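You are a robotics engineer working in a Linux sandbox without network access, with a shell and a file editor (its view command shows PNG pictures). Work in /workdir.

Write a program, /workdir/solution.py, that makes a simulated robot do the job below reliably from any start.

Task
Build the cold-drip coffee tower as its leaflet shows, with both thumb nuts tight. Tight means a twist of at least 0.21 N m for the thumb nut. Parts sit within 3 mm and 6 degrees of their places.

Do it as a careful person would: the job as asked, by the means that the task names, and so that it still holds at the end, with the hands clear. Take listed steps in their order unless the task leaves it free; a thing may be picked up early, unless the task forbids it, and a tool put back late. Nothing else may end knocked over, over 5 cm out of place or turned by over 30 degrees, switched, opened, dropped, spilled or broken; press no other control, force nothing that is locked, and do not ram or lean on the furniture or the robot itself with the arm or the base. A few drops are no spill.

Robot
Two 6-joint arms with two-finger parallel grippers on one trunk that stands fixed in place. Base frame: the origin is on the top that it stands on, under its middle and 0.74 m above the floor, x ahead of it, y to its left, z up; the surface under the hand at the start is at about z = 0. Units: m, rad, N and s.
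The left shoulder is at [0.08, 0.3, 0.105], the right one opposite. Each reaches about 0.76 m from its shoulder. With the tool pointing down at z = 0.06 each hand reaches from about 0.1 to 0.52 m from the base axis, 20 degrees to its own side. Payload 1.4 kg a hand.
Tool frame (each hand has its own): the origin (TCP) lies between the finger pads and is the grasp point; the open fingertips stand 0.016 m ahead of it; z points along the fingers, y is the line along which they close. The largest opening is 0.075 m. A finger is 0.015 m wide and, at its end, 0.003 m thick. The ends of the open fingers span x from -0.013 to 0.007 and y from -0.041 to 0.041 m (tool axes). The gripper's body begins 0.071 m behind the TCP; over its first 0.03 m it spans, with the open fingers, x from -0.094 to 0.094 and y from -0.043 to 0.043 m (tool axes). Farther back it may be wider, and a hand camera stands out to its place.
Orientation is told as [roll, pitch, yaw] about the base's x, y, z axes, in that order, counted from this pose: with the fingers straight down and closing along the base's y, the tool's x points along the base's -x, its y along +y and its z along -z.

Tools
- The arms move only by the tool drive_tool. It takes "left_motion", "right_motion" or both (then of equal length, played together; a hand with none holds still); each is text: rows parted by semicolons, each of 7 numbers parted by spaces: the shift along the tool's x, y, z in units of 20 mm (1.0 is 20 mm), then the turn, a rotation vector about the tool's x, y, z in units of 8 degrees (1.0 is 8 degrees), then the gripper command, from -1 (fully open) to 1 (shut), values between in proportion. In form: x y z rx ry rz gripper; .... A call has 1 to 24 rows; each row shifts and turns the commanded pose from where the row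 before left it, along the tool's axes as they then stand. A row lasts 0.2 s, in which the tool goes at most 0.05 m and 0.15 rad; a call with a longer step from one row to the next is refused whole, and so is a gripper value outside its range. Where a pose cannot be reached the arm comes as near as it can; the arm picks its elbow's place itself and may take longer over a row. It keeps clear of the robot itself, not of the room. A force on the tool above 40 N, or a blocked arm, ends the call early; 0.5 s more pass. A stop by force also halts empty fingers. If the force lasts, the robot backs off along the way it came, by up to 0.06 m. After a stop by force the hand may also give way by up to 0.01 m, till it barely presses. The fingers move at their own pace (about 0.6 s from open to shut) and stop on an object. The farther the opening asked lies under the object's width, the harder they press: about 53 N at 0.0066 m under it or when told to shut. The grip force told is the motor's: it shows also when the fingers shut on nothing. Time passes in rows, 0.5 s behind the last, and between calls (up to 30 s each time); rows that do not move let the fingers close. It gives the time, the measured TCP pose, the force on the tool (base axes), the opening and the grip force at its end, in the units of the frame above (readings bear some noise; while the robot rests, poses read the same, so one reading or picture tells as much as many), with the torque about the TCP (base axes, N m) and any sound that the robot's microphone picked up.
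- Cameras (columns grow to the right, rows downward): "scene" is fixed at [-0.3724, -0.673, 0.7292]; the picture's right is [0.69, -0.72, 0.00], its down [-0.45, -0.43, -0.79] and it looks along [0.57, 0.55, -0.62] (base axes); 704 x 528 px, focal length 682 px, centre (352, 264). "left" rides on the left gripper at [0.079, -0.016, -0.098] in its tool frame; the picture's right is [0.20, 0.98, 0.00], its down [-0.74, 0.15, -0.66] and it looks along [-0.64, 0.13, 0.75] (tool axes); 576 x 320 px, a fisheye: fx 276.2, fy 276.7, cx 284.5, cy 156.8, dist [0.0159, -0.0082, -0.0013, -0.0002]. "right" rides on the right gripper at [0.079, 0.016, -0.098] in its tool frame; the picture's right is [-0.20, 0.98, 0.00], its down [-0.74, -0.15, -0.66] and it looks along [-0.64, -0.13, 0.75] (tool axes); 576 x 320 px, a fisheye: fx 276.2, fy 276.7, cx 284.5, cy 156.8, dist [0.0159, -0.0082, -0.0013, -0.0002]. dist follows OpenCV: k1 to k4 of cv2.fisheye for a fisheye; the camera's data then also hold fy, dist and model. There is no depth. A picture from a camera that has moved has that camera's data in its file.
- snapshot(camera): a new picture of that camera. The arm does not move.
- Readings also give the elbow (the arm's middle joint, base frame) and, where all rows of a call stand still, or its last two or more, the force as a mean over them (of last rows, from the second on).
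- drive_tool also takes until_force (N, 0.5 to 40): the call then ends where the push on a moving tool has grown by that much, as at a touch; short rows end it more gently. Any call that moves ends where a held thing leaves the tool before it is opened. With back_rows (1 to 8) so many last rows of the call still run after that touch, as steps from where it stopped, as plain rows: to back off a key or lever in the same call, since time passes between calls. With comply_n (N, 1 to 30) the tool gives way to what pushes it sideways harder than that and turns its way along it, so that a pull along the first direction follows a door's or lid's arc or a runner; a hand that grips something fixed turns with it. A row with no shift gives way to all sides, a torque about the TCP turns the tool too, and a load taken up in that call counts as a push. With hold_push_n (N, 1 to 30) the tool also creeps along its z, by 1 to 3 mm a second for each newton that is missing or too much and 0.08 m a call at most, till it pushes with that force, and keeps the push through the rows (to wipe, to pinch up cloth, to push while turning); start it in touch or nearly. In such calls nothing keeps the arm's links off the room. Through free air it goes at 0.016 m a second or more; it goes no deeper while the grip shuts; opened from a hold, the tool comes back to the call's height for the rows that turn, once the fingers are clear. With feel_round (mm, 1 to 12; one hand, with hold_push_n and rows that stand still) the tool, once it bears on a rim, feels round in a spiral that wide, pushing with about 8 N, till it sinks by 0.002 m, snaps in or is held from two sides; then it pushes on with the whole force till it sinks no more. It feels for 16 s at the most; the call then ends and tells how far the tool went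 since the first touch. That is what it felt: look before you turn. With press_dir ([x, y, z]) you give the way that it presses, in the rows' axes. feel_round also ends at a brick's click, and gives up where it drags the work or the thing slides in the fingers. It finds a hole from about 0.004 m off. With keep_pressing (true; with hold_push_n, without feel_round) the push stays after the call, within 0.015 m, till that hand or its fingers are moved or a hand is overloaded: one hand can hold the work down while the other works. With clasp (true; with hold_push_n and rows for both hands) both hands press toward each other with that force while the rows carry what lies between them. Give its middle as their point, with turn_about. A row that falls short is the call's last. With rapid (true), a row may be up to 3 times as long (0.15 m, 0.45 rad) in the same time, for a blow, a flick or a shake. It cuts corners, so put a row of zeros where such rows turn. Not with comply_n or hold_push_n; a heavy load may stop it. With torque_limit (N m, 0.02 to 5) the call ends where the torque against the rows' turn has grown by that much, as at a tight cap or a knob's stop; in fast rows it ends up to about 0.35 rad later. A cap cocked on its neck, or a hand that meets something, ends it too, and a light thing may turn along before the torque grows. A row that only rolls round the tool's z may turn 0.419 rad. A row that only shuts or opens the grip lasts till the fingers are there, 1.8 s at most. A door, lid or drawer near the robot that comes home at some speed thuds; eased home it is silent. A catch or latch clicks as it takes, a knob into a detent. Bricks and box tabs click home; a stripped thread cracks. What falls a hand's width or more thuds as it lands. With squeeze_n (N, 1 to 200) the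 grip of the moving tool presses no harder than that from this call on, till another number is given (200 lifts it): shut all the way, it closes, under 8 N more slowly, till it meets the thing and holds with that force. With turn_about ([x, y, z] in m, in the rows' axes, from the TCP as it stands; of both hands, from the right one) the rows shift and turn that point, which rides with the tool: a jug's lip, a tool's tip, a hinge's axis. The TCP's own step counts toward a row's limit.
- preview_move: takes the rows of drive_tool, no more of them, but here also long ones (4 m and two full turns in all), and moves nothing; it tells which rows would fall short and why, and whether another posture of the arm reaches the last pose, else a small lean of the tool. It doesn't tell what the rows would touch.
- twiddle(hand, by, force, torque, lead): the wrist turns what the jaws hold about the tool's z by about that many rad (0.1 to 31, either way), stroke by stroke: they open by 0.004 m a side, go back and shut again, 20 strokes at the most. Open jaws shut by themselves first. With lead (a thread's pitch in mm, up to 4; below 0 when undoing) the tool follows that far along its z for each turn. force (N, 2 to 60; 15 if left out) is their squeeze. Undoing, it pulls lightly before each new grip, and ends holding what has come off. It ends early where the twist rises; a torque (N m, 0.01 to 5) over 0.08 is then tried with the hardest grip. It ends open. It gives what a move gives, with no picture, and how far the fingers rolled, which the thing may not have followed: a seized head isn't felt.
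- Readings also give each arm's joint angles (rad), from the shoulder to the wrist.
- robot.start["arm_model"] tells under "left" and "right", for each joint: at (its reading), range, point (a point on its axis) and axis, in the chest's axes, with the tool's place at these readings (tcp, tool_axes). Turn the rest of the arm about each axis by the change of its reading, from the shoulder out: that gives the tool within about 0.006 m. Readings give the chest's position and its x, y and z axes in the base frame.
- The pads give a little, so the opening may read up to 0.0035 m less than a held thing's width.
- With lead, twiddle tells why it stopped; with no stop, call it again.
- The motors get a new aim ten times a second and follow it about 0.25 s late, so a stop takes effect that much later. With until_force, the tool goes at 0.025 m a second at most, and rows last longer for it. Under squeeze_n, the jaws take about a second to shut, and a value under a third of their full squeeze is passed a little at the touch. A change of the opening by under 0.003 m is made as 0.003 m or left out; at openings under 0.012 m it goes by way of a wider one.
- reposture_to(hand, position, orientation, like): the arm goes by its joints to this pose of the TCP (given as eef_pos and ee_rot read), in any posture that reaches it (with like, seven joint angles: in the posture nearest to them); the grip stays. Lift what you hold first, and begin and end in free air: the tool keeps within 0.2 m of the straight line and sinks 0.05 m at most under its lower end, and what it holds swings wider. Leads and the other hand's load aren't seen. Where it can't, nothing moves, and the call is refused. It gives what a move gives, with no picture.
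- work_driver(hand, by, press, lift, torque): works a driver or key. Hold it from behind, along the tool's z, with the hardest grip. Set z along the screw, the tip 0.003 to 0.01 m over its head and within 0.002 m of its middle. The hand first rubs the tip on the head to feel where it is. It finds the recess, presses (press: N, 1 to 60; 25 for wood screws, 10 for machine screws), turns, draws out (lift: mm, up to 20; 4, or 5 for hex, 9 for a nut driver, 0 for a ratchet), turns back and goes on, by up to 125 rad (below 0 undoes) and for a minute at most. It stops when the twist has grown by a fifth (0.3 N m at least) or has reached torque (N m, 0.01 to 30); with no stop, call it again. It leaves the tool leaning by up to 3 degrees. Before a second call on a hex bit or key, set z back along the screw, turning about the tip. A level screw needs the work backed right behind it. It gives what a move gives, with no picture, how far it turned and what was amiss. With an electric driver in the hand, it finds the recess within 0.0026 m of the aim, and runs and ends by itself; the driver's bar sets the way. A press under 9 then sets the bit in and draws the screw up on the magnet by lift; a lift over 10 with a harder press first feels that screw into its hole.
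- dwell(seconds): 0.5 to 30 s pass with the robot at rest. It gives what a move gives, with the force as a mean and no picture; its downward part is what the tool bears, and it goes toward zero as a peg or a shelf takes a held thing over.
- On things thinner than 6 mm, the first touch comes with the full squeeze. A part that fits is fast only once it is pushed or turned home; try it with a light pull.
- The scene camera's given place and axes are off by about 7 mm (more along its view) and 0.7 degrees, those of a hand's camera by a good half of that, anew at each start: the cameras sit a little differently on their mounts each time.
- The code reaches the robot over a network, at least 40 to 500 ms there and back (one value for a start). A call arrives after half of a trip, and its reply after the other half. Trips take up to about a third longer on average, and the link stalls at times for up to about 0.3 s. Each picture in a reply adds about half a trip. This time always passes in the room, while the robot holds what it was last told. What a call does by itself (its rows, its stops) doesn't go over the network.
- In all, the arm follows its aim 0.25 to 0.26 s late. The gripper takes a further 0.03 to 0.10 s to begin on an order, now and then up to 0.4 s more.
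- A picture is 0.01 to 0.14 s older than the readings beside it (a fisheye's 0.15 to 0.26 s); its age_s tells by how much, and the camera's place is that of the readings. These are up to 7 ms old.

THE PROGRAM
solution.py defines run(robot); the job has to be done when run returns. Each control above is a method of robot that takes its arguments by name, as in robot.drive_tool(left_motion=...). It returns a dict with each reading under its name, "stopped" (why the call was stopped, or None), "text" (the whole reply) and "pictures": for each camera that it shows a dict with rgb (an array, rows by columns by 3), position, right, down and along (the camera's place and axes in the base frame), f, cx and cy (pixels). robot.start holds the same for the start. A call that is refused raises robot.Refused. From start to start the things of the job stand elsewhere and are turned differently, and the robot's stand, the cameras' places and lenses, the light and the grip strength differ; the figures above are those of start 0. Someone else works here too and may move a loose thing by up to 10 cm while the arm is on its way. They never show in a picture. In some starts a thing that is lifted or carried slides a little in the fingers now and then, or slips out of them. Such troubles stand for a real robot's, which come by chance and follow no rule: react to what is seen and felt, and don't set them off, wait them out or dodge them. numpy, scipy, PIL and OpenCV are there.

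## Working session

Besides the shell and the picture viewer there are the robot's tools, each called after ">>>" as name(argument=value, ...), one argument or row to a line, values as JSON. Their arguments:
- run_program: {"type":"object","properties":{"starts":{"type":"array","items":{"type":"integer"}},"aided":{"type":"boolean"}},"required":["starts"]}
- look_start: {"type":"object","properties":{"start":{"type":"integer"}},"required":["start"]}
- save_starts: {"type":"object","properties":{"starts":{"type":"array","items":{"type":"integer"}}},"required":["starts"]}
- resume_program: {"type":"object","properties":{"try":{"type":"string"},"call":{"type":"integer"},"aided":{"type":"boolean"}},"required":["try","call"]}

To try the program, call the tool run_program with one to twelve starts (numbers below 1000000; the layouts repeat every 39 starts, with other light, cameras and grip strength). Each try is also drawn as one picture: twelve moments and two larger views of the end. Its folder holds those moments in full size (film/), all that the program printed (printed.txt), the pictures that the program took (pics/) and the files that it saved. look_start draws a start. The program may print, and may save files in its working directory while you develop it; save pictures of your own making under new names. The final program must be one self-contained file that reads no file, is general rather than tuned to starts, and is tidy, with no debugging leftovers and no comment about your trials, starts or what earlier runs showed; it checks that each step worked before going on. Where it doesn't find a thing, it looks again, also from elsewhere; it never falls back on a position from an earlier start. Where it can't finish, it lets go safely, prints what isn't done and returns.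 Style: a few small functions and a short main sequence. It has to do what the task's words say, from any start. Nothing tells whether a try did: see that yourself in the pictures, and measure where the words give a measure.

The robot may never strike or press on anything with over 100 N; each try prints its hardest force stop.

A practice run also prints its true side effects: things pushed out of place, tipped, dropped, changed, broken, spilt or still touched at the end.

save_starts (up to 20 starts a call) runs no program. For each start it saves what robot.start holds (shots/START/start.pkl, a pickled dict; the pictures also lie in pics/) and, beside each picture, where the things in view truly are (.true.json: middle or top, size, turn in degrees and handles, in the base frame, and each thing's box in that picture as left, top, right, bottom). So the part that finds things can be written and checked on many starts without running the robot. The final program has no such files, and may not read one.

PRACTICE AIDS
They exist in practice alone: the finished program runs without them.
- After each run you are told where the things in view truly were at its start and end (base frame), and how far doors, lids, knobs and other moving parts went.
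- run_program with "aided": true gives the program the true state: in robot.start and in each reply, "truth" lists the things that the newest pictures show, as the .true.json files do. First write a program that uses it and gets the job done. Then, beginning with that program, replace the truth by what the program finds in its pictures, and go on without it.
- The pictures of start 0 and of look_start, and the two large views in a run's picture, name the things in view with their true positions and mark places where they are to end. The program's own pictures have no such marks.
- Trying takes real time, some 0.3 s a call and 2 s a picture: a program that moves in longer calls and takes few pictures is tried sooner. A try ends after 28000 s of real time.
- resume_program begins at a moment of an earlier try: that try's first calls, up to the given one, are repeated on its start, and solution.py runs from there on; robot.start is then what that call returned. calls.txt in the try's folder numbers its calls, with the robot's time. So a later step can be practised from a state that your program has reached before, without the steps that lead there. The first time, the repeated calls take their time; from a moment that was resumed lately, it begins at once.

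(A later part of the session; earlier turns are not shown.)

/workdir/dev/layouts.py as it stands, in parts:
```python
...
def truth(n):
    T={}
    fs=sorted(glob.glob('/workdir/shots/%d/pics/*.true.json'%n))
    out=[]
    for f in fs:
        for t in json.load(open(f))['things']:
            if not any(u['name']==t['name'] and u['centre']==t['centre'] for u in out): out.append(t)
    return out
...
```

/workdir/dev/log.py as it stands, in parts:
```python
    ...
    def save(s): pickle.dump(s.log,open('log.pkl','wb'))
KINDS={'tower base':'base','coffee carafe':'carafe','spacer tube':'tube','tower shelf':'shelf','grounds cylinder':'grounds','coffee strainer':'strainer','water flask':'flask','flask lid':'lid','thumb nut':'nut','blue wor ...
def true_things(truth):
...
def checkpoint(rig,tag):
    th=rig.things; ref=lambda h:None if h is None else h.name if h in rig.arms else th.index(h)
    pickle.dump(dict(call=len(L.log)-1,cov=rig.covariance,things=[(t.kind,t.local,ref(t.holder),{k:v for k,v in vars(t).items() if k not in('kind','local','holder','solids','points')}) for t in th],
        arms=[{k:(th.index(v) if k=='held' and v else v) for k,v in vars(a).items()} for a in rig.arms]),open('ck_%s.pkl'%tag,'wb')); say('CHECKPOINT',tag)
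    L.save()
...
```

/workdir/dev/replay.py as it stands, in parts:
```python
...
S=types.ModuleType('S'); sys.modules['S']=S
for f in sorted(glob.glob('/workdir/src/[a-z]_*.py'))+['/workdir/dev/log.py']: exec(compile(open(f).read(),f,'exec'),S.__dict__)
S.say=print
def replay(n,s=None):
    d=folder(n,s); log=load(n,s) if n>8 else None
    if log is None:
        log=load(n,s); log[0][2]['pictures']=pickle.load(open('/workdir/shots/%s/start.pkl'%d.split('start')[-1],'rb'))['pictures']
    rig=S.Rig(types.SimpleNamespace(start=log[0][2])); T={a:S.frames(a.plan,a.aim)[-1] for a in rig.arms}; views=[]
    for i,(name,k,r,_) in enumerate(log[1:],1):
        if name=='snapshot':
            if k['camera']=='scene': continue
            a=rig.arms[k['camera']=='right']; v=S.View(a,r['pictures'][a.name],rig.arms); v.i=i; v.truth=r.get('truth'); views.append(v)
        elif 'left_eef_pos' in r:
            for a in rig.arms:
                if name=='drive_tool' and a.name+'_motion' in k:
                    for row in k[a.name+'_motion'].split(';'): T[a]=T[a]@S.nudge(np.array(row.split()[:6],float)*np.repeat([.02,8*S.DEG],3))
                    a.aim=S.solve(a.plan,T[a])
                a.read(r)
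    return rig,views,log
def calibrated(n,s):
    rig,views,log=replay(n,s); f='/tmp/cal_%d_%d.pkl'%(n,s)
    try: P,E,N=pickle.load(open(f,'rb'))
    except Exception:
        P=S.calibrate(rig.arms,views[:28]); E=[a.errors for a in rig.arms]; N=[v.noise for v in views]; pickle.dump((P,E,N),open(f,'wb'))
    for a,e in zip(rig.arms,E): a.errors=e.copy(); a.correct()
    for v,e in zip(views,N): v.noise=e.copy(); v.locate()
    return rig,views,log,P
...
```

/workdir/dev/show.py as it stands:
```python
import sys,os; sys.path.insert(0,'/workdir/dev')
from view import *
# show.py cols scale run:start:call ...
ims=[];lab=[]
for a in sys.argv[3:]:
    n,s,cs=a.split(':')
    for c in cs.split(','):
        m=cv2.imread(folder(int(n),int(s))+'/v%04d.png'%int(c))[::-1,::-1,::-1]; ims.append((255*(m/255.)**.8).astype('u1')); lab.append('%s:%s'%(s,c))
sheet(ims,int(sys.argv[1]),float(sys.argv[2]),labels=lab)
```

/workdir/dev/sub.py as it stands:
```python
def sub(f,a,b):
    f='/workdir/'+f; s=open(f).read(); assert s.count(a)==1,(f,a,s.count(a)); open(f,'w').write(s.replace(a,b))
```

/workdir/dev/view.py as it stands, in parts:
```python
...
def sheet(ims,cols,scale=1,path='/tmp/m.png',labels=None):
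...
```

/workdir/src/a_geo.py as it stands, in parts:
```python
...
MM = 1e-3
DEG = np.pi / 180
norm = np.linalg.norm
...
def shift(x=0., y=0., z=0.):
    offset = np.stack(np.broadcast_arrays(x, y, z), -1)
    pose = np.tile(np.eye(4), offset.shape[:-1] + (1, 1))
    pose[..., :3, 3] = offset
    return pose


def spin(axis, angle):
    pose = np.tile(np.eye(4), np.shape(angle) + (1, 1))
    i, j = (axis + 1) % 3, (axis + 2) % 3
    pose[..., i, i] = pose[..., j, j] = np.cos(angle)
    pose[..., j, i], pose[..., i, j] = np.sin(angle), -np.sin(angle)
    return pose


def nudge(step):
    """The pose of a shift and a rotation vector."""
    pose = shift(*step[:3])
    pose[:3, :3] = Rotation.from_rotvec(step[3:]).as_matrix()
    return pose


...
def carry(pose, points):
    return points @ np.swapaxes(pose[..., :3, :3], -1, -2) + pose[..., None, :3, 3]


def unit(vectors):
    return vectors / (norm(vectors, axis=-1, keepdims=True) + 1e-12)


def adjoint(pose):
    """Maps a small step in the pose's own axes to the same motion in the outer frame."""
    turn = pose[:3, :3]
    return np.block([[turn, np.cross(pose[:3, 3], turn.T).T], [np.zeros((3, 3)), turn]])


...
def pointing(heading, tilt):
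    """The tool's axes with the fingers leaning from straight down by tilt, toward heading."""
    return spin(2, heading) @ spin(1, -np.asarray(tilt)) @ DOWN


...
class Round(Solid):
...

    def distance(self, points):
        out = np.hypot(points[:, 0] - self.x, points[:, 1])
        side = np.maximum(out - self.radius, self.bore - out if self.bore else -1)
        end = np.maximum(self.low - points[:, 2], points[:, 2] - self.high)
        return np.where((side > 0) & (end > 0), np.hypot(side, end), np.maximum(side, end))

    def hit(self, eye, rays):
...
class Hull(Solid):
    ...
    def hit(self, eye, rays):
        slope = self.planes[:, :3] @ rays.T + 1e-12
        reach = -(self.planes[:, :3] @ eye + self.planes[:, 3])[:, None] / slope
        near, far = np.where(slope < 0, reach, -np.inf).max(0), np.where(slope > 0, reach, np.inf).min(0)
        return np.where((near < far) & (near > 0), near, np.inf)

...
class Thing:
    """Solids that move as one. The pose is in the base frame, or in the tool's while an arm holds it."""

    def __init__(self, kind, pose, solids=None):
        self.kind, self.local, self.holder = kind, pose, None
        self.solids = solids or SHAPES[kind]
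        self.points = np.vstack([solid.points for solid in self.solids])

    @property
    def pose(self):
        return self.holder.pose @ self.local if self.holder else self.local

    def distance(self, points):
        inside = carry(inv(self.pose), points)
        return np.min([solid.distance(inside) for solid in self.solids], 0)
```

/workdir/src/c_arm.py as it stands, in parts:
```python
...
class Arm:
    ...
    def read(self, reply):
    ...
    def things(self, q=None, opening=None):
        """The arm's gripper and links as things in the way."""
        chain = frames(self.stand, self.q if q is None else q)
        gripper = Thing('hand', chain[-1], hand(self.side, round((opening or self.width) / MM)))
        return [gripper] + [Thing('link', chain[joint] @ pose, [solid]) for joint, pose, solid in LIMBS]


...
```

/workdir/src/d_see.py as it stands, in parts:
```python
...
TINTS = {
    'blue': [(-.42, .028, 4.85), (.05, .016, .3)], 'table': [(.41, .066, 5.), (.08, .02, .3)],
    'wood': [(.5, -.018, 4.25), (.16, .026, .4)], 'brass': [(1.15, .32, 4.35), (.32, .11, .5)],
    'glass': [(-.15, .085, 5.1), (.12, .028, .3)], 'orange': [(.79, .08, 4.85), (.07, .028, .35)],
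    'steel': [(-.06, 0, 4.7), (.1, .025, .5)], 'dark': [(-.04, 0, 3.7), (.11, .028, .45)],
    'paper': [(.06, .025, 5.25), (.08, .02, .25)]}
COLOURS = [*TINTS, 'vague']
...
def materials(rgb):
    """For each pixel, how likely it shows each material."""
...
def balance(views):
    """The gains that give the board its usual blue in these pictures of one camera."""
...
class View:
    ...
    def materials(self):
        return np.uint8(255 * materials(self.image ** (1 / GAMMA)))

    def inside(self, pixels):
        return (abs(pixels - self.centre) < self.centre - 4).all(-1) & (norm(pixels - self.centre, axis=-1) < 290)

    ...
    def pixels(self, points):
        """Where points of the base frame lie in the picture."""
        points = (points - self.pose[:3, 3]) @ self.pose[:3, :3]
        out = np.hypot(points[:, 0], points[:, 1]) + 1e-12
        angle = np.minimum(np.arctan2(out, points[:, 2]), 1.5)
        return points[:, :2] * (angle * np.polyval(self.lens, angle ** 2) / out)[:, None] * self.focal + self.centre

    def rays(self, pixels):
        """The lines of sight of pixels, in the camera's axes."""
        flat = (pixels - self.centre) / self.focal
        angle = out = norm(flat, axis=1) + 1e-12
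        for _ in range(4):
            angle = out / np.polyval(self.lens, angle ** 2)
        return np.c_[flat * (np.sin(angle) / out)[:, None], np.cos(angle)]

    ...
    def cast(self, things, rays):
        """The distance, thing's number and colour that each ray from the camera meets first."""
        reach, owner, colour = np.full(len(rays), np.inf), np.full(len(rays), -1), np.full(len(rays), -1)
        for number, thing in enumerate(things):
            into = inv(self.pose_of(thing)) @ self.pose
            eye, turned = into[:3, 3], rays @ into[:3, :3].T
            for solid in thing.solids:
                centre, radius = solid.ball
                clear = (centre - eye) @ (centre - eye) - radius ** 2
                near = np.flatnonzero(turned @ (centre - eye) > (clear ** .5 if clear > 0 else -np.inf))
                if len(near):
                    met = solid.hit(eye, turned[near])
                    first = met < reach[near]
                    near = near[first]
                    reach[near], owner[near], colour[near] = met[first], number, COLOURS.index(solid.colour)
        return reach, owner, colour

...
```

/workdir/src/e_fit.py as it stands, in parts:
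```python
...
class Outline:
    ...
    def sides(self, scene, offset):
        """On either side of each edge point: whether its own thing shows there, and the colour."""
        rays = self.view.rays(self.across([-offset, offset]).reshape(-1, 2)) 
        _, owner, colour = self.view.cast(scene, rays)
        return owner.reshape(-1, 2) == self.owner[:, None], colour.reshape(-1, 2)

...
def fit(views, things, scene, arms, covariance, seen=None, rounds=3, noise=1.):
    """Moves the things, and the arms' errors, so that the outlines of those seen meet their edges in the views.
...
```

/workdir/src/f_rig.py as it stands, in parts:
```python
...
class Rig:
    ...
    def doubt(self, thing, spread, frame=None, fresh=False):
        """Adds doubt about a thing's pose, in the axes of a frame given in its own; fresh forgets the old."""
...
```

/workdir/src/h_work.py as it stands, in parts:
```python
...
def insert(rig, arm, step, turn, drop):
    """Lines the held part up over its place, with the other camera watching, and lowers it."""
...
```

```bash
cd /workdir; tail -12 runs/013_start35/out.txt | cut -c1-200; echo; grep -v -e 'slide miss' -e 'grip ' runs/013_start12/out.txt | cut -c1-230 | tail -85
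```

```text
    ~~~~~~^^^^^^^^^^^^^^^^^^^^^^^^^^^^^^
  File "solution.py", line 1247, in g
    r=f(*a,**k)
  File "solution.py", line 1143, in insert
    rig.travel(arm, solve(arm.stand, tool(rim + .02)))
    ~~~~~~~~~~^^^^^^^^^^^^^^^^^^^^^^^^^^^^^^^^^^^^^^^^
  File "solution.py", line 904, in travel
    corners = route(self.space(arm), arm.q, goal, self.rng)
  File "solution.py", line 489, in route
    raise Trouble('no clear way for the %s arm' % space.arm.name)
<run_path>.Trouble: no clear way for the right arm


[44 t=58 r=138] base err[-0.2 -0.1  0.1] tilt 0.0/0 yaw -90.0/-90.0; carafe err[ 0.7 -0.   0. ] tilt 0.0/0; tube err[-0.2 -0.3 -0. ] tilt 0.0/0; tube err[-0.  -0.3 -0. ] tilt 0.0/0; tube err[-0.2 -0.3  0. ] tilt 0.0/0; tube err[-0
[48 t=86 r=184] TAKE nut right cost 3.0 at [ 1.2492 -7.0846 20.0177] t 40
[51 t=92 r=196]   look r nut 111/0.54 err[ 0.1 -0.3 -0. ] tilt 0.0/0 yaw -97.0/-97.0
[52 t=95 r=199]   creep 0 miss [[-1.0, 0.5, 0.0]]
[53 t=95 r=200]   look r nut 117/0.53 err[ 0.1 -0.3 -0. ] tilt 0.0/0 yaw -97.0/-97.0
[55 t=98 r=206]   creep 1 miss [[0.1, 0.6, -0.9]]
[56 t=98 r=207]   look r nut 147/0.40 err[ 0.1 -0.3 -0. ] tilt 0.0/0 yaw -97.0/-97.0
[59 t=102 r=223]   look r nut 110/0.39 err[ 0.4 -0.   0.1] tilt 1.1/1 yaw -97.1/-98.0
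[59 t=102 r=223]   held off plan [-0.7, 0.1, -0.1, -0.1, -0.1, 0.0]
[59 t=102 r=223] first sweep 95
[59 t=102 r=223]  INSERT Step(kind='nut', x=-75, seat=216.5, rim=219, drop=0, within=None) drop 0.0
[63 t=113 r=251]   look rl nut 177/0.60 err[-0.4  0.5 -0. ] tilt 0.7/1 yaw -0.0/-1.0 | at [-75.6   1.  240.4] lean [-0.1 -0.7]  | base 284/0.75 err[-0.2 -0.1  0.1] tilt 0.0/0 yaw -90.0/-90.0
[66 t=118 r=263]   creep 2 miss [[0.1, -0.0, 1.8]]
[68 t=118 r=266]   look rl nut 172/0.61 err[ 0.1  0.3 -0. ] tilt 0.8/1 yaw 0.5/-1.0 | at [-75.4  -1.8 223.4] lean [0.4 0.7]  | base 292/0.72 err[-0.1 -0.1  0. ] tilt 0.0/0 yaw -90.0/-90.0
[71 t=123 r=276]   creep 3 miss [[0.4, -0.1, 0.6]]
[73 t=123 r=279]   look rl nut 155/0.59 err[ 0.3 -0.2  0.3] tilt 0.4/0 yaw 0.1/-1.0 | at [-74.8   0.6 222.7] lean [0.3 0.1]  | base 288/0.72 err[-0.2  0.   0. ] tilt 0.0/0 yaw -90.0/-90.0
[76 t=126 r=292]   look rl nut 147/0.60 err[-0.   0.2  0.6] tilt 0.3/0 yaw -0.2/-2.0 | at [-75.1   0.2 212.9] lean [-0.4 -0.2]  | base 276/0.74 err[-0.1  0.1  0.1] tilt 0.1/0 yaw -89.9/-90.0
[76 t=126 r=292] set w 26.2 49.7 F [6.9, 4.3, 3.5] M [0.04, 0.23, 0.09] lead [9.0, -24.0, -5.0, -10.0, 13.0, 7.0] | nut ([0.3, 0.065, 0.23], -2.0, 0) base ([0.3, -0.01, 0.12], -90.0, 0)
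[80 t=134 r=328]   look lr nut 161/0.50 err[ 0.5 -0.1 -0.5] tilt 0.8/0 yaw -89.8/-93.0 | at [-75.    0.5 211.9] lean [-0.5  0.4]  | base 327/0.73 err[-0.2 -0.2  0.1] tilt 0.2/0 yaw -89.8/-90.0
[80 t=134 r=328] turned w 26.0 48.9 F [-0.9, -7.5, -6.4] M [-0.04, 0.03, 0.13] lead [12.0, 25.0, -29.0, 22.0, 15.0, 26.0] | nut ([0.3, 0.065, 0.23], -93.0, 0) base ([0.3, -0.01, 0.12], -90.0, 0)
[83 t=136 r=340]   look lr nut 228/0.55 err[ 0.  -0.2 -0.1] tilt 0.5/0 yaw -89.9/-93.0 | at [-75.1  -0.  212.1] lean [-0.   0.2]  | base 332/0.72 err[-0.3 -0.2  0.1] tilt 0.3/0 yaw -89.9/-90.0
[83 t=136 r=340] let go w 42.0 0.1 F [-1.1, -1.7, -1.1] M [0.04, -0.01, 0.0] lead [13.0, 25.0, -28.0, 20.0, 15.0, 25.0] | nut ([0.3, 0.065, 0.23], -93.0, 0) base ([0.3, -0.01, 0.12], -90.0, 0)
[83 t=136 r=340] CHECKPOINT n-75
[83 t=136 r=340] sweeps [50, 85, 100, 85, 90, 95, 95, 95, 100]
[85 t=142 r=352]   look r nut 140/0.52 err[-0.1 -0.2  0.1] tilt 0.4/0 yaw -89.8/-93.0 | at [-75.1   0.  212.4] lean [-0.2  0.2]  | base 49/0.82 err[-0.3 -0.2  0.2] tilt 0.2/0 yaw -89.8/-90.0
[88 t=146 r=359]   creep 3 miss [[0.3, 0.6, 0.5]]
[89 t=148 r=364] shut 0 w 26.0 13.9 F [-0.6, -0.5, 1.7] M [0.04, -0.01, 0.01] lead [-2.0, 20.0, -12.0, 9.0, 17.0, -4.0] | nut ([0.3, 0.065, 0.23], -93.0, 0) base ([0.3, -0.01, 0.12], -90.0, 0)
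[91 t=153 r=389]   look r nut 82/0.46 err[-0.  -0.2  0.1] tilt 0.4/0 yaw -90.0/170.0 | at [-75.1   0.  212.3] lean [-0.2  0.1]  | base 91/0.70 err[-0.4 -0.2  0.1] tilt 0.2/0 yaw -90.0/-90.0
[91 t=153 r=389] turned 0 w 25.5 11.9 F [-0.5, -7.0, -7.3] M [0.01, -0.01, 0.09] lead [8.0, 23.0, -30.0, 19.0, 13.0, 27.0] | nut ([0.3, 0.065, 0.23], 170.0, 0) base ([0.3, -0.01, 0.12], -90.0, 0)
[94 t=160 r=407]   look r nut 134/0.63 err[-0.5  1.5 -0.3] tilt 0.6/0 yaw -89.8/169.0 | at [-75.1   0.1 212.3] lean [-0.1  0.2]  | base 48/0.79 err[-0.9  0.9  0.1] tilt 0.4/0 yaw -89.8/-90.0
[96 t=163 r=412]   creep 2 miss [[-0.7, -0.2, -0.4]]
[97 t=165 r=417] shut 1 w 25.7 13.5 F [-5.4, -5.5, 0.5] M [0.16, -0.09, 0.04] lead [7.0, 12.0, 3.0, -8.0, 17.0, 16.0] | nut ([0.3, 0.065, 0.23], 170.0, 0) base ([0.3, -0.01, 0.12], -90.0, 0)
[99 t=170 r=441]   look r nut 86/0.50 err[-0.4 -0.2  0.8] tilt 0.5/0 yaw -89.8/77.0 | at [-75.1   0.1 212.1] lean [-0.3  0.2]  | base 90/0.75 err[-0.8 -0.1  0. ] tilt 0.3/0 yaw -89.8/-90.0
[99 t=170 r=441] turned 1 w 25.5 12.6 F [-1.5, -8.0, -0.5] M [0.09, -0.02, 0.1] lead [10.0, 19.0, -15.0, 5.0, 10.0, 22.0] | nut ([0.3, 0.065, 0.229], 77.0, 0) base ([0.3, -0.01, 0.12], -90.0, 0)
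[102 t=176 r=458]   look r nut 138/0.58 err[-0.3  0.7  0.4] tilt 0.7/0 yaw -89.8/77.0 | at [-75.1   0.1 212. ] lean [-0.3  0.2]  | base 47/0.83 err[-0.9  0.4  0. ] tilt 0.3/0 yaw -89.9/-90.0
[105 t=180 r=465]   creep 3 miss [[-0.2, -0.1, 0.9]]
[106 t=182 r=470] shut 2 w 26.0 13.6 F [-6.0, -4.0, 1.0] M [0.05, -0.11, 0.06] lead [-3.0, 18.0, -1.0, 1.0, 12.0, 9.0] | nut ([0.3, 0.065, 0.229], 77.0, 0) base ([0.3, -0.01, 0.12], -90.0, 0)
[108 t=187 r=494]   look r nut 83/0.47 err[0.5 0.  0.4] tilt 0.5/0 yaw -89.9/-12.0 | at [-75.1   0.1 211.9] lean [-0.3  0.2]  | base 97/0.73 err[-0.1  0.1 -0.1] tilt 0.3/0 yaw -89.9/-90.0
[108 t=187 r=494] turned 2 w 25.5 11.5 F [-1.6, -6.5, -0.3] M [-0.04, 0.03, 0.13] lead [8.0, 22.0, -23.0, 13.0, 9.0, 27.0] | nut ([0.299, 0.065, 0.229], -12.0, 0) base ([0.299, -0.01, 0.12], -90.0, 0)
[111 t=193 r=512]   look r nut 138/0.61 err[0.1 1.1 0.2] tilt 0.6/0 yaw -89.8/-13.0 | at [-75.1   0.2 211.9] lean [-0.3  0.2]  | base 47/0.83 err[-0.4  0.8 -0.1] tilt 0.3/0 yaw -89.8/-90.0
[113 t=196 r=517]   creep 2 miss [[-0.5, -0.1, 0.3]]
[114 t=198 r=522] shut 3 w 26.0 11.4 F [-1.2, -0.6, 0.4] M [-0.04, -0.17, -0.06] lead [-1.0, 17.0, -4.0, 0.0, -15.0, 15.0] | nut ([0.299, 0.065, 0.229], -12.0, 0) base ([0.299, -0.01, 0.12], -90.0, 0)
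[116 t=203 r=547]   look r nut 89/0.49 err[0.6 0.  0.1] tilt 0.4/0 yaw -89.6/-102.0 | at [-75.    0.2 211.6] lean [-0.4  0.2]  | base 100/0.73 err[-0.5  0.2 -0.2] tilt 0.2/0 yaw -89.6/-89.0
[116 t=203 r=547] turned 3 w 25.5 15.0 F [-1.0, -7.4, 0.4] M [-0.07, 0.02, 0.1] lead [8.0, 25.0, -25.0, 17.0, 7.0, 25.0] | nut ([0.298, 0.065, 0.229], -102.0, 0) base ([0.299, -0.01, 0.12], -89.0, 0)
[119 t=209 r=565]   look r nut 140/0.60 err[ 0.2  1.  -0.1] tilt 0.5/0 yaw -89.5/-102.0 | at [-75.    0.2 211.6] lean [-0.3  0.1]  | base 45/0.79 err[-0.8  0.9 -0.2] tilt 0.2/0 yaw -89.5/-89.0
[120 t=211 r=567]   creep 1 miss [[0.4, -0.7, 1.2]]
[121 t=213 r=573] shut 4 w 26.0 13.2 F [-1.3, -0.9, 0.2] M [-0.01, -0.04, -0.11] lead [1.0, 13.0, 6.0, -6.0, -14.0, -5.0] | nut ([0.298, 0.065, 0.229], -102.0, 0) base ([0.299, -0.01, 0.12], -89.0, 0)
[123 t=218 r=598]   look r nut 80/0.45 err[ 0.2 -0.1  0.9] tilt 0.4/0 yaw -89.4/168.0 | at [-75.    0.2 211.4] lean [-0.3  0.1]  | base 95/0.71 err[-0.5  0.1 -0.2] tilt 0.3/0 yaw -89.4/-89.0
[123 t=218 r=598] turned 4 w 25.5 11.8 F [-0.6, -6.5, -5.5] M [-0.05, -0.04, 0.09] lead [10.0, 21.0, -16.0, 12.0, 14.0, 26.0] | nut ([0.298, 0.065, 0.228], 168.0, 0) base ([0.299, -0.01, 0.12], -89.0, 0)
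[126 t=224 r=615]   look r nut 137/0.56 err[0.5 0.8 0.5] tilt 0.5/0 yaw -89.4/168.0 | at [-75.    0.2 211.3] lean [-0.3  0.1]  | base 49/0.78 err[-0.6  0.8 -0.2] tilt 0.3/0 yaw -89.4/-89.0
[127 t=226 r=617]   creep 1 miss [[0.5, -0.1, -0.1]]
[128 t=228 r=622] shut 5 w 26.2 9.8 F [-0.5, -0.3, 0.7] M [-0.06, -0.07, -0.09] lead [-2.0, 19.0, -3.0, 0.0, -17.0, -7.0] | nut ([0.298, 0.065, 0.228], 168.0, 0) base ([0.299, -0.01, 0.12], -89.0, 0)
[130 t=232 r=646]   look r nut 88/0.44 err[ 0.  -0.7  0.6] tilt 0.3/0 yaw -89.5/78.0 | at [-75.1   0.3 211.1] lean [-0.3  0.1]  | base 93/0.74 err[-0.8 -0.5 -0.3] tilt 0.2/0 yaw -89.5/-89.0
[130 t=232 r=646] turned 5 w 25.5 13.0 F [-0.9, -7.0, -6.6] M [0.07, -0.05, 0.11] lead [9.0, 24.0, -23.0, 13.0, 10.0, 24.0] | nut ([0.298, 0.066, 0.228], 78.0, 0) base ([0.299, -0.009, 0.12], -89.0, 0)
[133 t=239 r=662]   look r nut 141/0.58 err[-0.1  0.2  0.3] tilt 0.3/0 yaw -89.4/78.0 | at [-75.1   0.3 211. ] lean [-0.3  0.1]  | base 49/0.80 err[-0.9  0.2 -0.3] tilt 0.2/0 yaw -89.4/-89.0
[136 t=243 r=668]   creep 3 miss [[0.7, 0.3, -0.3]]
[137 t=245 r=674] shut 6 w 26.0 13.7 F [0.2, 1.2, 1.1] M [-0.11, -0.05, -0.01] lead [-0.0, 8.0, 7.0, 1.0, -15.0, 14.0] | nut ([0.298, 0.066, 0.228], 79.0, 0) base ([0.299, -0.009, 0.12], -89.0, 0)
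[139 t=250 r=696]   look r nut 90/0.46 err[ 0.6 -0.8  0.3] tilt 0.2/0 yaw -89.2/-12.0 | at [-75.    0.3 210.8] lean [-0.3  0.1]  | base 96/0.74 err[ 0.1 -0.4 -0.3] tilt 0.2/0 yaw -89.2/-89.0
[139 t=250 r=696] turned 6 w 25.5 11.3 F [-0.5, -6.9, -6.7] M [-0.07, 0.01, 0.09] lead [10.0, 7.0, 6.0, -1.0, 8.0, 23.0] | nut ([0.297, 0.066, 0.228], -12.0, 0) base ([0.298, -0.009, 0.12], -89.0, 0)
[142 t=255 r=708]   look r nut 140/0.59 err[-0.   0.9 -0.1] tilt 0.3/0 yaw -89.1/-12.0 | at [-75.1   0.3 210.8] lean [-0.3  0. ]  | base 47/0.79 err[-0.3  0.7 -0.3] tilt 0.1/0 yaw -89.1/-89.0
[145 t=259 r=715]   creep 3 miss [[0.4, 0.4, -0.6]]
[146 t=261 r=719] shut 7 w 26.0 12.1 F [-3.8, -2.3, 0.0] M [0.0, -0.11, -0.03] lead [-2.0, 18.0, -7.0, 3.0, -16.0, -5.0] | nut ([0.297, 0.066, 0.228], -12.0, 0) base ([0.298, -0.009, 0.12], -89.0, 0)
[148 t=266 r=742]   look r nut 96/0.40 err[ 0.5 -0.6 -0.1] tilt 0.1/0 yaw -88.9/-102.0 | at [-75.    0.3 210.6] lean [-0.2  0. ]  | base 96/0.71 err[-0.4 -0.5 -0.3] tilt 0.1/0 yaw -88.9/-89.0
[148 t=266 r=742] turned 7 w 25.5 13.7 F [-0.1, -7.2, 0.1] M [-0.06, 0.02, 0.12] lead [10.0, 22.0, -13.0, 12.0, 5.0, 27.0] | nut ([0.296, 0.066, 0.228], -102.0, 0) base ([0.298, -0.009, 0.12], -89.0, 0)
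[151 t=272 r=756]   look r nut 141/0.57 err[-0.2  1.7 -0.6] tilt 0.4/0 yaw -88.8/-102.0 | at [-75.1   0.3 210.6] lean [-0.2  0. ]  | base 49/0.80 err[-0.8  1.3 -0.3] tilt 0.2/0 yaw -88.8/-89.0
[154 t=276 r=762]   creep 3 miss [[0.1, 0.1, 1.4]]
[155 t=278 r=768] shut 8 w 25.5 10.9 F [-3.6, -4.5, -0.8] M [0.09, -0.03, 0.06] lead [4.0, 20.0, -3.0, 3.0, 9.0, 14.0] | nut ([0.296, 0.066, 0.228], -98.0, 0) base ([0.298, -0.009, 0.12], -89.0, 0)
[157 t=283 r=792]   look r nut 94/0.45 err[ 0.1 -0.4  0.9] tilt 0.1/0 yaw -88.9/168.0 | at [-75.1   0.3 210.5] lean [-0.2  0. ]  | base 92/0.73 err[-0.6 -0.3 -0.3] tilt 0.1/0 yaw -88.9/-89.0
[157 t=283 r=792] turned 8 w 25.5 11.0 F [0.2, -8.2, -1.6] M [-0.06, 0.0, 0.11] lead [12.0, 23.0, -16.0, 9.0, 6.0, 25.0] | nut ([0.296, 0.066, 0.227], 168.0, 0) base ([0.298, -0.009, 0.12], -89.0, 0)
[160 t=289 r=808]   look r nut 139/0.58 err[-0.1  1.2  0.3] tilt 0.3/0 yaw -88.8/168.0 | at [-75.1   0.3 210.4] lean [-0.1  0. ]  | base 50/0.74 err[-0.9  0.8 -0.4] tilt 0.2/0 yaw -88.8/-89.0
[161 t=291 r=811]   creep 1 miss [[0.6, -0.7, 0.1]]
[162 t=293 r=816] shut 9 w 26.2 11.7 F [-4.9, -2.9, 0.6] M [-0.01, -0.07, -0.08] lead [-3.0, 14.0, 2.0, -3.0, -15.0, -7.0] | nut ([0.296, 0.066, 0.227], 168.0, 0) base ([0.298, -0.009, 0.12], -89.0, 0)
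[164 t=298 r=839]   look r nut 91/0.48 err[-0.1 -0.7  0.5] tilt 0.1/0 yaw -88.7/79.0 | at [-75.1   0.3 210.2] lean [-0.1  0. ]  | base 93/0.74 err[-0.8 -0.6 -0.3] tilt 0.1/0 yaw -88.7/-89.0
[164 t=298 r=839] turned 9 w 25.5 8.7 F [0.0, -6.1, 0.0] M [0.01, 0.04, 0.13] lead [13.0, 25.0, -23.0, 21.0, 9.0, 23.0] | nut ([0.296, 0.066, 0.227], 79.0, 0) base ([0.298, -0.009, 0.12], -89.0, 0)
```

```bash
cd /workdir
sed -i 's/def replay(n,s=None):/def replay(n,s=None,upto=None):/; s/for i,(name,k,r,_) in enumerate(log\[1:\],1):/for i,(name,k,r,_) in enumerate(log[1:upto],1):/; s/rig,views,log=replay(n,s); f=/rig,views,log=replay(n,s,46); f=/' dev/replay.py
cat > /tmp/v.py <<'E'
import sys; sys.path.insert(0,'/workdir/dev')
from replay import *
ims=[]
for n,s in ((8,2),(8,9),(8,17),(8,22),(11,12),(11,0)):
    rig,V,log,P=calibrated(n,s); V=V[:28]
    for a in rig.arms: a.gains=S.balance([v for v in V if v.arm is a])
    t0=time.time(); G=np.mgrid[0:.66:.004,-.62:.62:.004,.002:.1:.004].astype('f'); pts=G.reshape(3,-1).T; tot=np.zeros((len(pts),9),'f'); cnt=np.zeros(len(pts),'f')
    for v in V:
        v.pose=v.pose.astype('f'); v.focal=v.focal.astype('f'); v.centre=v.centre.astype('f'); v.lens=v.lens.astype('f')
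        px=np.mgrid[2:576:4,2:320:4].reshape(2,-1).T; hid=np.isfinite(v.cast(v.limbs,v.rays(px))[0])|~v.inside(px); hid=cv2.dilate(cv2.resize(hid.reshape(144,80).T.astype('u1'),(576,320)),np.ones((9,9)))
        uv=v.pixels(pts).round().astype(int); ok=np.flatnonzero((uv>=0).all(1)&(uv<[576,320]).all(1)); ok=ok[hid[uv[ok,1],uv[ok,0]]==0]
        tot[ok]+=v.materials[uv[ok,1],uv[ok,0]]; cnt[ok]+=1
    M=(tot/255/(cnt[:,None]+.5)).reshape(*G.shape[1:],9); print(s,time.time()-t0,np.percentile(cnt,[1,10,50,90]))
    col=np.array([(0,0,90),(50,50,50),(255,100,50),(255,255,0),(0,255,255),(255,0,255),(200,200,255),(0,255,0),(255,255,255)],'f')
    X=M[...,2:].max(2); im=np.clip(X**2@col[2:]+M[:,:,2,:2]@col[:2],0,255).astype('u1')[::-1,::-1]; ims.append(im)
sheet(ims,2,2)
E
python3 /tmp/v.py
```

```text
2 6.009348392486572 [ 2.  5. 10. 12.]
9 5.382196664810181 [ 1.  5.  9. 12.]
17 5.617480754852295 [ 1.  5. 10. 12.]
22 5.734905004501343 [ 1.  4.  9. 12.]
12 5.5744404792785645 [ 1.  4. 10. 12.]
0 6.4218878746032715 [ 1.  4. 10. 12.]
```

View /tmp/m.png

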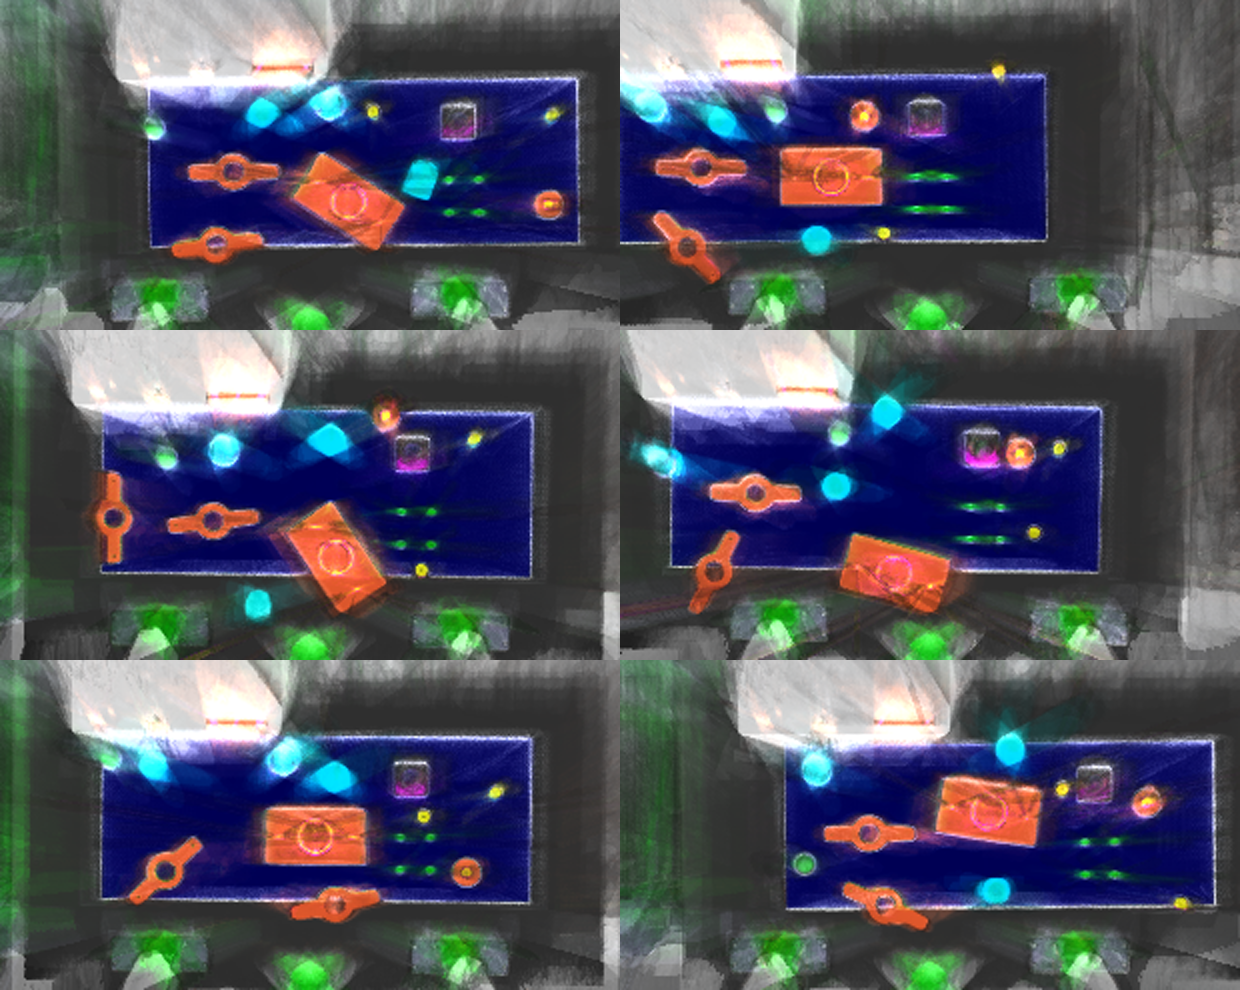

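```bash
cd /workdir; python3 - <<'E'
import sys; sys.path.insert(0,'dev')
from layouts import *
import collections
R=collections.defaultdict(list)
for n in range(39):
    if n==30: continue
    T=truth(n); b=[t for t in T if t['name']=='blue work board'][0]
    for t in T: R[S.KINDS[t['name']]].append(t['centre']+[t['yaw'],t['tilt']]+list(np.subtract(t['centre'],b['centre'])[:2]))
for k,v in R.items(): print(k,len(v),np.min(v,0),np.max(v,0))
E
python3 dev/show.py 2 1 13:12:12,22,40,91
```

```text
base 38 [   0.153   -0.162    0.116 -173.       0.      -0.182   -0.061] [  0.457   0.207   0.12  174.      8.      0.122   0.068]
carafe 38 [   0.151   -0.135    0.039 -173.       0.      -0.184   -0.083] [  0.494   0.601   0.043 157.     19.      0.178   0.444]
tube 152 [  0.185  -0.371   0.05  -93.      0.     -0.112  -0.233] [  0.3     0.02    0.05  -88.      0.     -0.028  -0.165]
shelf 76 [   0.116   -0.05     0.013 -177.       0.      -0.176   -0.04 ] [  0.409   0.586   0.015 179.     16.      0.108   0.433]
grounds 38 [   0.113   -0.192    0.025 -179.       0.      -0.222   -0.061] [  0.481   0.534   0.037 173.     90.      0.162   0.482]
strainer 38 [   0.125    0.016    0.029 -179.       0.      -0.16     0.087] [  0.471   0.636   0.033 177.     20.      0.136   0.446]
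flask 38 [   0.101   -0.48     0.029 -178.       0.      -0.234   -0.38 ] [  0.559   0.22    0.051 174.     90.      0.224   0.098]
lid 38 [   0.159   -0.522    0.022 -166.       0.      -0.176   -0.397] [  0.507   0.123   0.025 161.     24.      0.172  -0.017]
nut 76 [   0.159   -0.505    0.012 -178.       0.      -0.173   -0.4  ] [  0.507   0.149   0.017 177.     56.      0.172   0.014]
board 38 [  0.285  -0.141   0.016 -93.      0.      0.      0.   ] [  0.335   0.19    0.016 -88.      0.      0.      0.   ]
leaflet 38 [  0.553   0.17    0.133 -91.      0.      0.268   0.239] [  0.603   0.47    0.133 -90.      0.      0.297   0.346]
```

View /tmp/m.png

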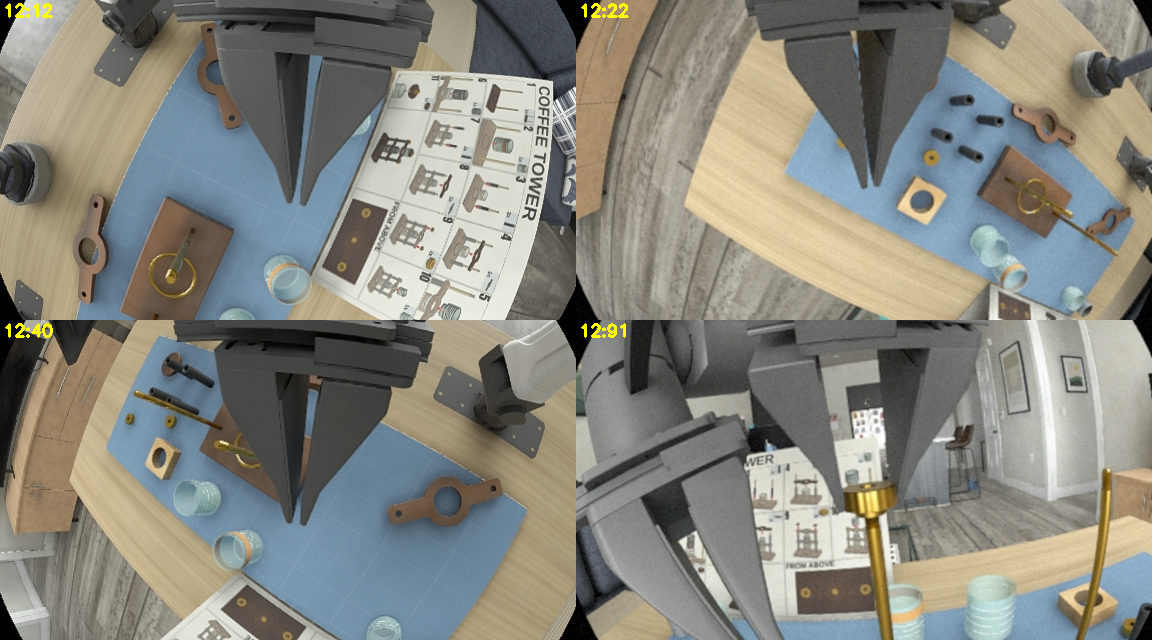

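```bash
cd /workdir; mv src/h_work.py src/i_work.py; mv src/g_plan.py src/h_plan.py
python3 - <<'E'
import sys; sys.path.insert(0,'dev')
from sub import sub
sub('src/a_geo.py','''        return np.min([solid.distance(inside) for solid in self.solids], 0)
''','''        return np.min([solid.distance(inside) for solid in self.solids], 0)

    def meet(self, eye, rays):
        """How far rays in the thing's own frame go till they meet it, and the colour there."""
        reach, colour = np.full(len(rays), np.inf), np.full(len(rays), -1)
        for solid in self.solids:
            centre, radius = solid.ball
            clear = (centre - eye) @ (centre - eye) - radius ** 2
            near = np.flatnonzero(rays @ (centre - eye) > (clear ** .5 if clear > 0 else -np.inf))
            if len(near):
                met = solid.hit(eye, rays[near])
                first = met < reach[near]
                reach[near[first]], colour[near[first]] = met[first], COLOURS.index(solid.colour)
        return reach, colour
''')
s=open('src/d_see.py').read(); a=s.index("            eye, turned = into[:3, 3]"); b=s.index("        return reach, owner, colour")
open('src/d_see.py','w').write(s[:a]+'''            met, shown = thing.meet(into[:3, 3], rays @ into[:3, :3].T)
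            first = met < reach
            reach[first], owner[first], colour[first] = met[first], number, shown[first]
'''+s[b:])
sub('src/a_geo.py','''    pose = shift(*step[:3])
    pose[:3, :3] = Rotation.from_rotvec(step[3:]).as_matrix()''','''    pose = shift(*step.T[:3])
    pose[..., :3, :3] = Rotation.from_rotvec(step[..., 3:]).as_matrix()''')
sub('src/a_geo.py','''        self.points = np.vstack([solid.points for solid in self.solids])
''','''        self.points = np.vstack([solid.points for solid in self.solids])
        self.middle = (self.points.min(0) + self.points.max(0)) / 2
''')
sub('src/a_geo.py','''    def distance(self, points):
        inside =''','''    @property
    def centre(self):
        return carry(self.pose, self.middle[None])[0]

    def distance(self, points):
        inside =''')
sub('dev/log.py',"'solids','points')","'solids','points','middle')")
sub('src/e_fit.py',".reshape(-1, 2)) \n",".reshape(-1, 2))\n")
E
cat > src/g_find.py <<'E'


# ---------------------------------------------------------------- finding things

class Votes:
    """For each cell of the space over the table, the share of the views that show each material there."""
    CELL, LOW, HIGH = .004, np.array([0, -.7, -.012]), np.array([.68, .76, .108])

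    def __init__(self, views, known):
        self.shape = ((self.HIGH - self.LOW) / self.CELL).round().astype(int)
        self.cells = np.indices(self.shape, np.float32).reshape(3, -1).T * self.CELL + np.float32(self.LOW)
        shares, self.counts = np.zeros((len(self.cells), len(TINTS)), np.uint16), np.zeros(len(self.cells), np.float32)
        coarse = np.mgrid[2:320:4, 2:576:4][::-1].reshape(2, -1).T
        for view in views:
            depth = view.cast(known + view.limbs, view.rays(coarse))[0] * view.inside(coarse)
            depth = ndimage.minimum_filter(depth.reshape(80, 144), 3)
            column, row = view.pixels(self.cells).round().astype(int).T
            seen = np.flatnonzero((column >= 0) & (column < 576) & (row >= 0) & (row < 320))
            seen = seen[norm(self.cells[seen] - view.pose[:3, 3], axis=1) < depth[row[seen] // 4, column[seen] // 4]]
            shares[seen] += view.materials[row[seen], column[seen]]
            self.counts[seen] += 1
        self.shares = shares / (255 * self.counts[:, None] + np.float32(128))

    def mismatch(self, poses, points, colours, expected):
        """How little the votes around each pose are those that a thing would get, from 0 up."""
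        cells = np.clip(((carry(poses, points) - self.LOW) / self.CELL + .5).astype(int), 0, self.shape - 1)
        cells = np.ravel_multi_index(np.moveaxis(cells, -1, 0), self.shape)
        errors = np.where(self.counts[cells] > 1, self.shares[cells, colours] - expected, .35)
        return (errors ** 2).sum(-1) / (expected ** 2).sum()


@lru_cache(None)
def template(kind):
    """Points in and around a thing, counted from its middle, each with a colour and the votes that it would get."""
    thing, rng = Thing(kind, shift()), np.random.default_rng(0)
    points = thing.points[rng.integers(len(thing.points), size=20000)]
    points = points + rng.normal(0, .03 if kind in FIXTURES else .008, points.shape) * [1, 1, .3 if kind == 'board' else 1]
    points = points[(points[:, 2] > -.008) & (points[:, 2] < .09)]
    shares = np.zeros((len(points), len(COLOURS) + 1))
    for heading, tilt in zip(np.arange(24) * 2.4, np.linspace(.3, 1.1, 24)):
        eye = thing.middle - .4 * pointing(0 if kind == 'leaflet' else heading, tilt)[:3, 2]
        shares[np.arange(len(points)), thing.meet(eye, unit(points - eye))[1]] += 1 / 24
    colours = np.flatnonzero(shares[:, :len(TINTS)].mean(0) > .02)
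    colours = rng.choice(colours, len(points), p=unit(shares[:, colours].mean(0) ** .25) ** 2)
    return points[:400] - thing.middle, colours[:400], shares[np.arange(400), colours[:400]]


def guesses(votes, kind, rng):
    """The likeliest poses of a kind of thing, found by climbing from random ones."""
    thing, (points, colours, expected) = Thing(kind, shift()), template(kind)
    core = expected > np.percentile(expected, 85)
    main = np.bincount(colours[core]).argmax()
    seeds = votes.cells[(votes.shares[:, main] > .4) & (votes.counts > 2)]
    if not len(seeds):
        return []
    count, size = 8000, norm(points, axis=1).mean()
    tilts = rng.choice([0, 0, .3, 1.57, 1.57, 3.14], count) * (kind not in FIXTURES + ('base',))
    yaws = rng.uniform(-np.pi, np.pi, count) * (.05 if kind in FIXTURES else 1)
    poses = spin(2, yaws) @ spin(1, tilts) @ spin(2, rng.uniform(0, np.pi, count) * (tilts > 0))
    poses = shift(*seeds[rng.integers(len(seeds), size=count)].T) @ poses @ shift(*-rng.choice(points[core & (colours == main)], count).T)
    poses[:, 2, 3] = rng.choice([0, .01, .01, .035], count) - carry(poses, thing.points[::7] - thing.middle)[..., 2].min(1) + poses[:, 2, 3]
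    costs = votes.mismatch(poses, points[:120], colours[:120], expected[:120])
    for keep, rounds, reach in (400, 14, .3), (100, 25, .15), (40, 40, .06):
        poses = poses[distinct(poses, costs, keep, .3 * size)]
        costs = votes.mismatch(poses, points, colours, expected)
        for _ in range(rounds):
            steps = rng.normal(0, reach, (len(poses), 6)) * (rng.random((len(poses), 6)) < .5) * [size, size, min(size, .03), 1, 1, 1]
            tried = poses @ nudge(steps * ([1, 1, .1, 0, 0, .5] if kind in FIXTURES else 1))
            new = votes.mismatch(tried, points, colours, expected)
            poses[new < costs], costs = tried[new < costs], np.minimum(new, costs)
    return [(costs[i], poses[i] @ shift(*-thing.middle)) for i in distinct(poses, costs, 12, .4 * size) if costs[i] < .6]


def distinct(poses, costs, count, gap):
    """The numbers of the cheapest poses that differ from each other in place or in the way they point."""
    marks, order, chosen = np.c_[poses[:, :3, 3] / gap, poses[:, :3, 2] * 2], np.argsort(costs), []
    while len(order) and len(chosen) < count:
        chosen.append(order[0])
        order = order[norm(marks[order] - marks[order[0]], axis=1) > 1]
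    return chosen


def tried(rig, thing, views, spread, skip=()):
    """Fits a thing alone to the nearest views that show it; gives the part of its edges that was found."""
    views = [view for view in views if view.inside(view.pixels(thing.centre[None]))[0]]
    views.sort(key=lambda view: norm(view.pose[:3, 3] - thing.centre))
    if not views:
        return 0
    scene = [each for each in rig.things + rig.fixed if each not in skip]
    root = adjoint(shift(*thing.middle)) * np.multiply(spread, [MM] * 3 + [DEG] * 3)
    count, support = fit(views[:10], [thing], scene, [], root @ root.T, rounds=4, noise=2.)[1][thing]
    return support * count / (count + 20)


FIXTURES = ('board', 'leaflet')
E
cat > dev/dettest.py <<'E'
import sys; sys.path.insert(0,'/workdir/dev')
from replay import *
def prep(n,s):
    rig,V,log,P=calibrated(n,s); V=V[:28]; rig.covariance=4*P
    for a in rig.arms: a.gains=S.balance([v for v in V if v.arm is a])
    S.L=types.SimpleNamespace(truth=log[0][2]['truth']); return rig,V
if __name__=='__main__':
  for a in sys.argv[1:]:
    rig,V=prep(*map(int,a.split(':')))
    for kinds in (('board','leaflet','base'),('shelf','carafe','flask','grounds','strainer','lid','tube','nut')):
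        t0=time.time(); votes=S.Votes(V,rig.things[1:]+rig.fixed[1:]); print('votes',time.time()-t0)
        for k in kinds:
            t0=time.time(); G=S.guesses(votes,k,rig.rng); t1=time.time(); out=[]
            for c,p in G:
                t=S.Thing(k,p); sup=S.tried(rig,t,V,(3,3,3,5,5,5) if k not in S.FIXTURES else (6,6,2,.2,.2,1)); T=[u for u in S.L.truth if S.KINDS[u['name']]==k]; u=min(T,key=lambda u:S.norm(t.centre-u['centre']))
                out.append((c,sup,S.norm(t.centre-u['centre'])*1e3,np.degrees(np.arccos(t.pose[2,2]))-u['tilt'],t))
            print('%-8s %.1f %.1f'%(k,t1-t0,time.time()-t1),' | '.join('%.2f %.2f %d %d'%o[:4] for o in out[:9]))
            if k in ('board','leaflet','base') and out: rig.doubt(out[0][4],[1]*6)
E
python3 dev/dettest.py 8:2 8:9
```

```text
votes 11.886492013931274/workdir/src/g_find.py:15: RuntimeWarning: invalid value encountered in multiply
  depth = view.cast(known + view.limbs, view.rays(coarse))[0] * view.inside(coarse)
Traceback (most recent call last):
  File "/workdir/dev/dettest.py", line 13, in <module>
    t0=time.time(); G=S.guesses(votes,k,rig.rng); t1=time.time(); out=[]
                      ~~~~~~~~~^^^^^^^^^^^^^^^^^
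  File "/workdir/src/g_find.py", line 52, in guesses
    main = np.bincount(colours[core]).argmax()
ValueError: attempt to get argmax of an empty sequence
```

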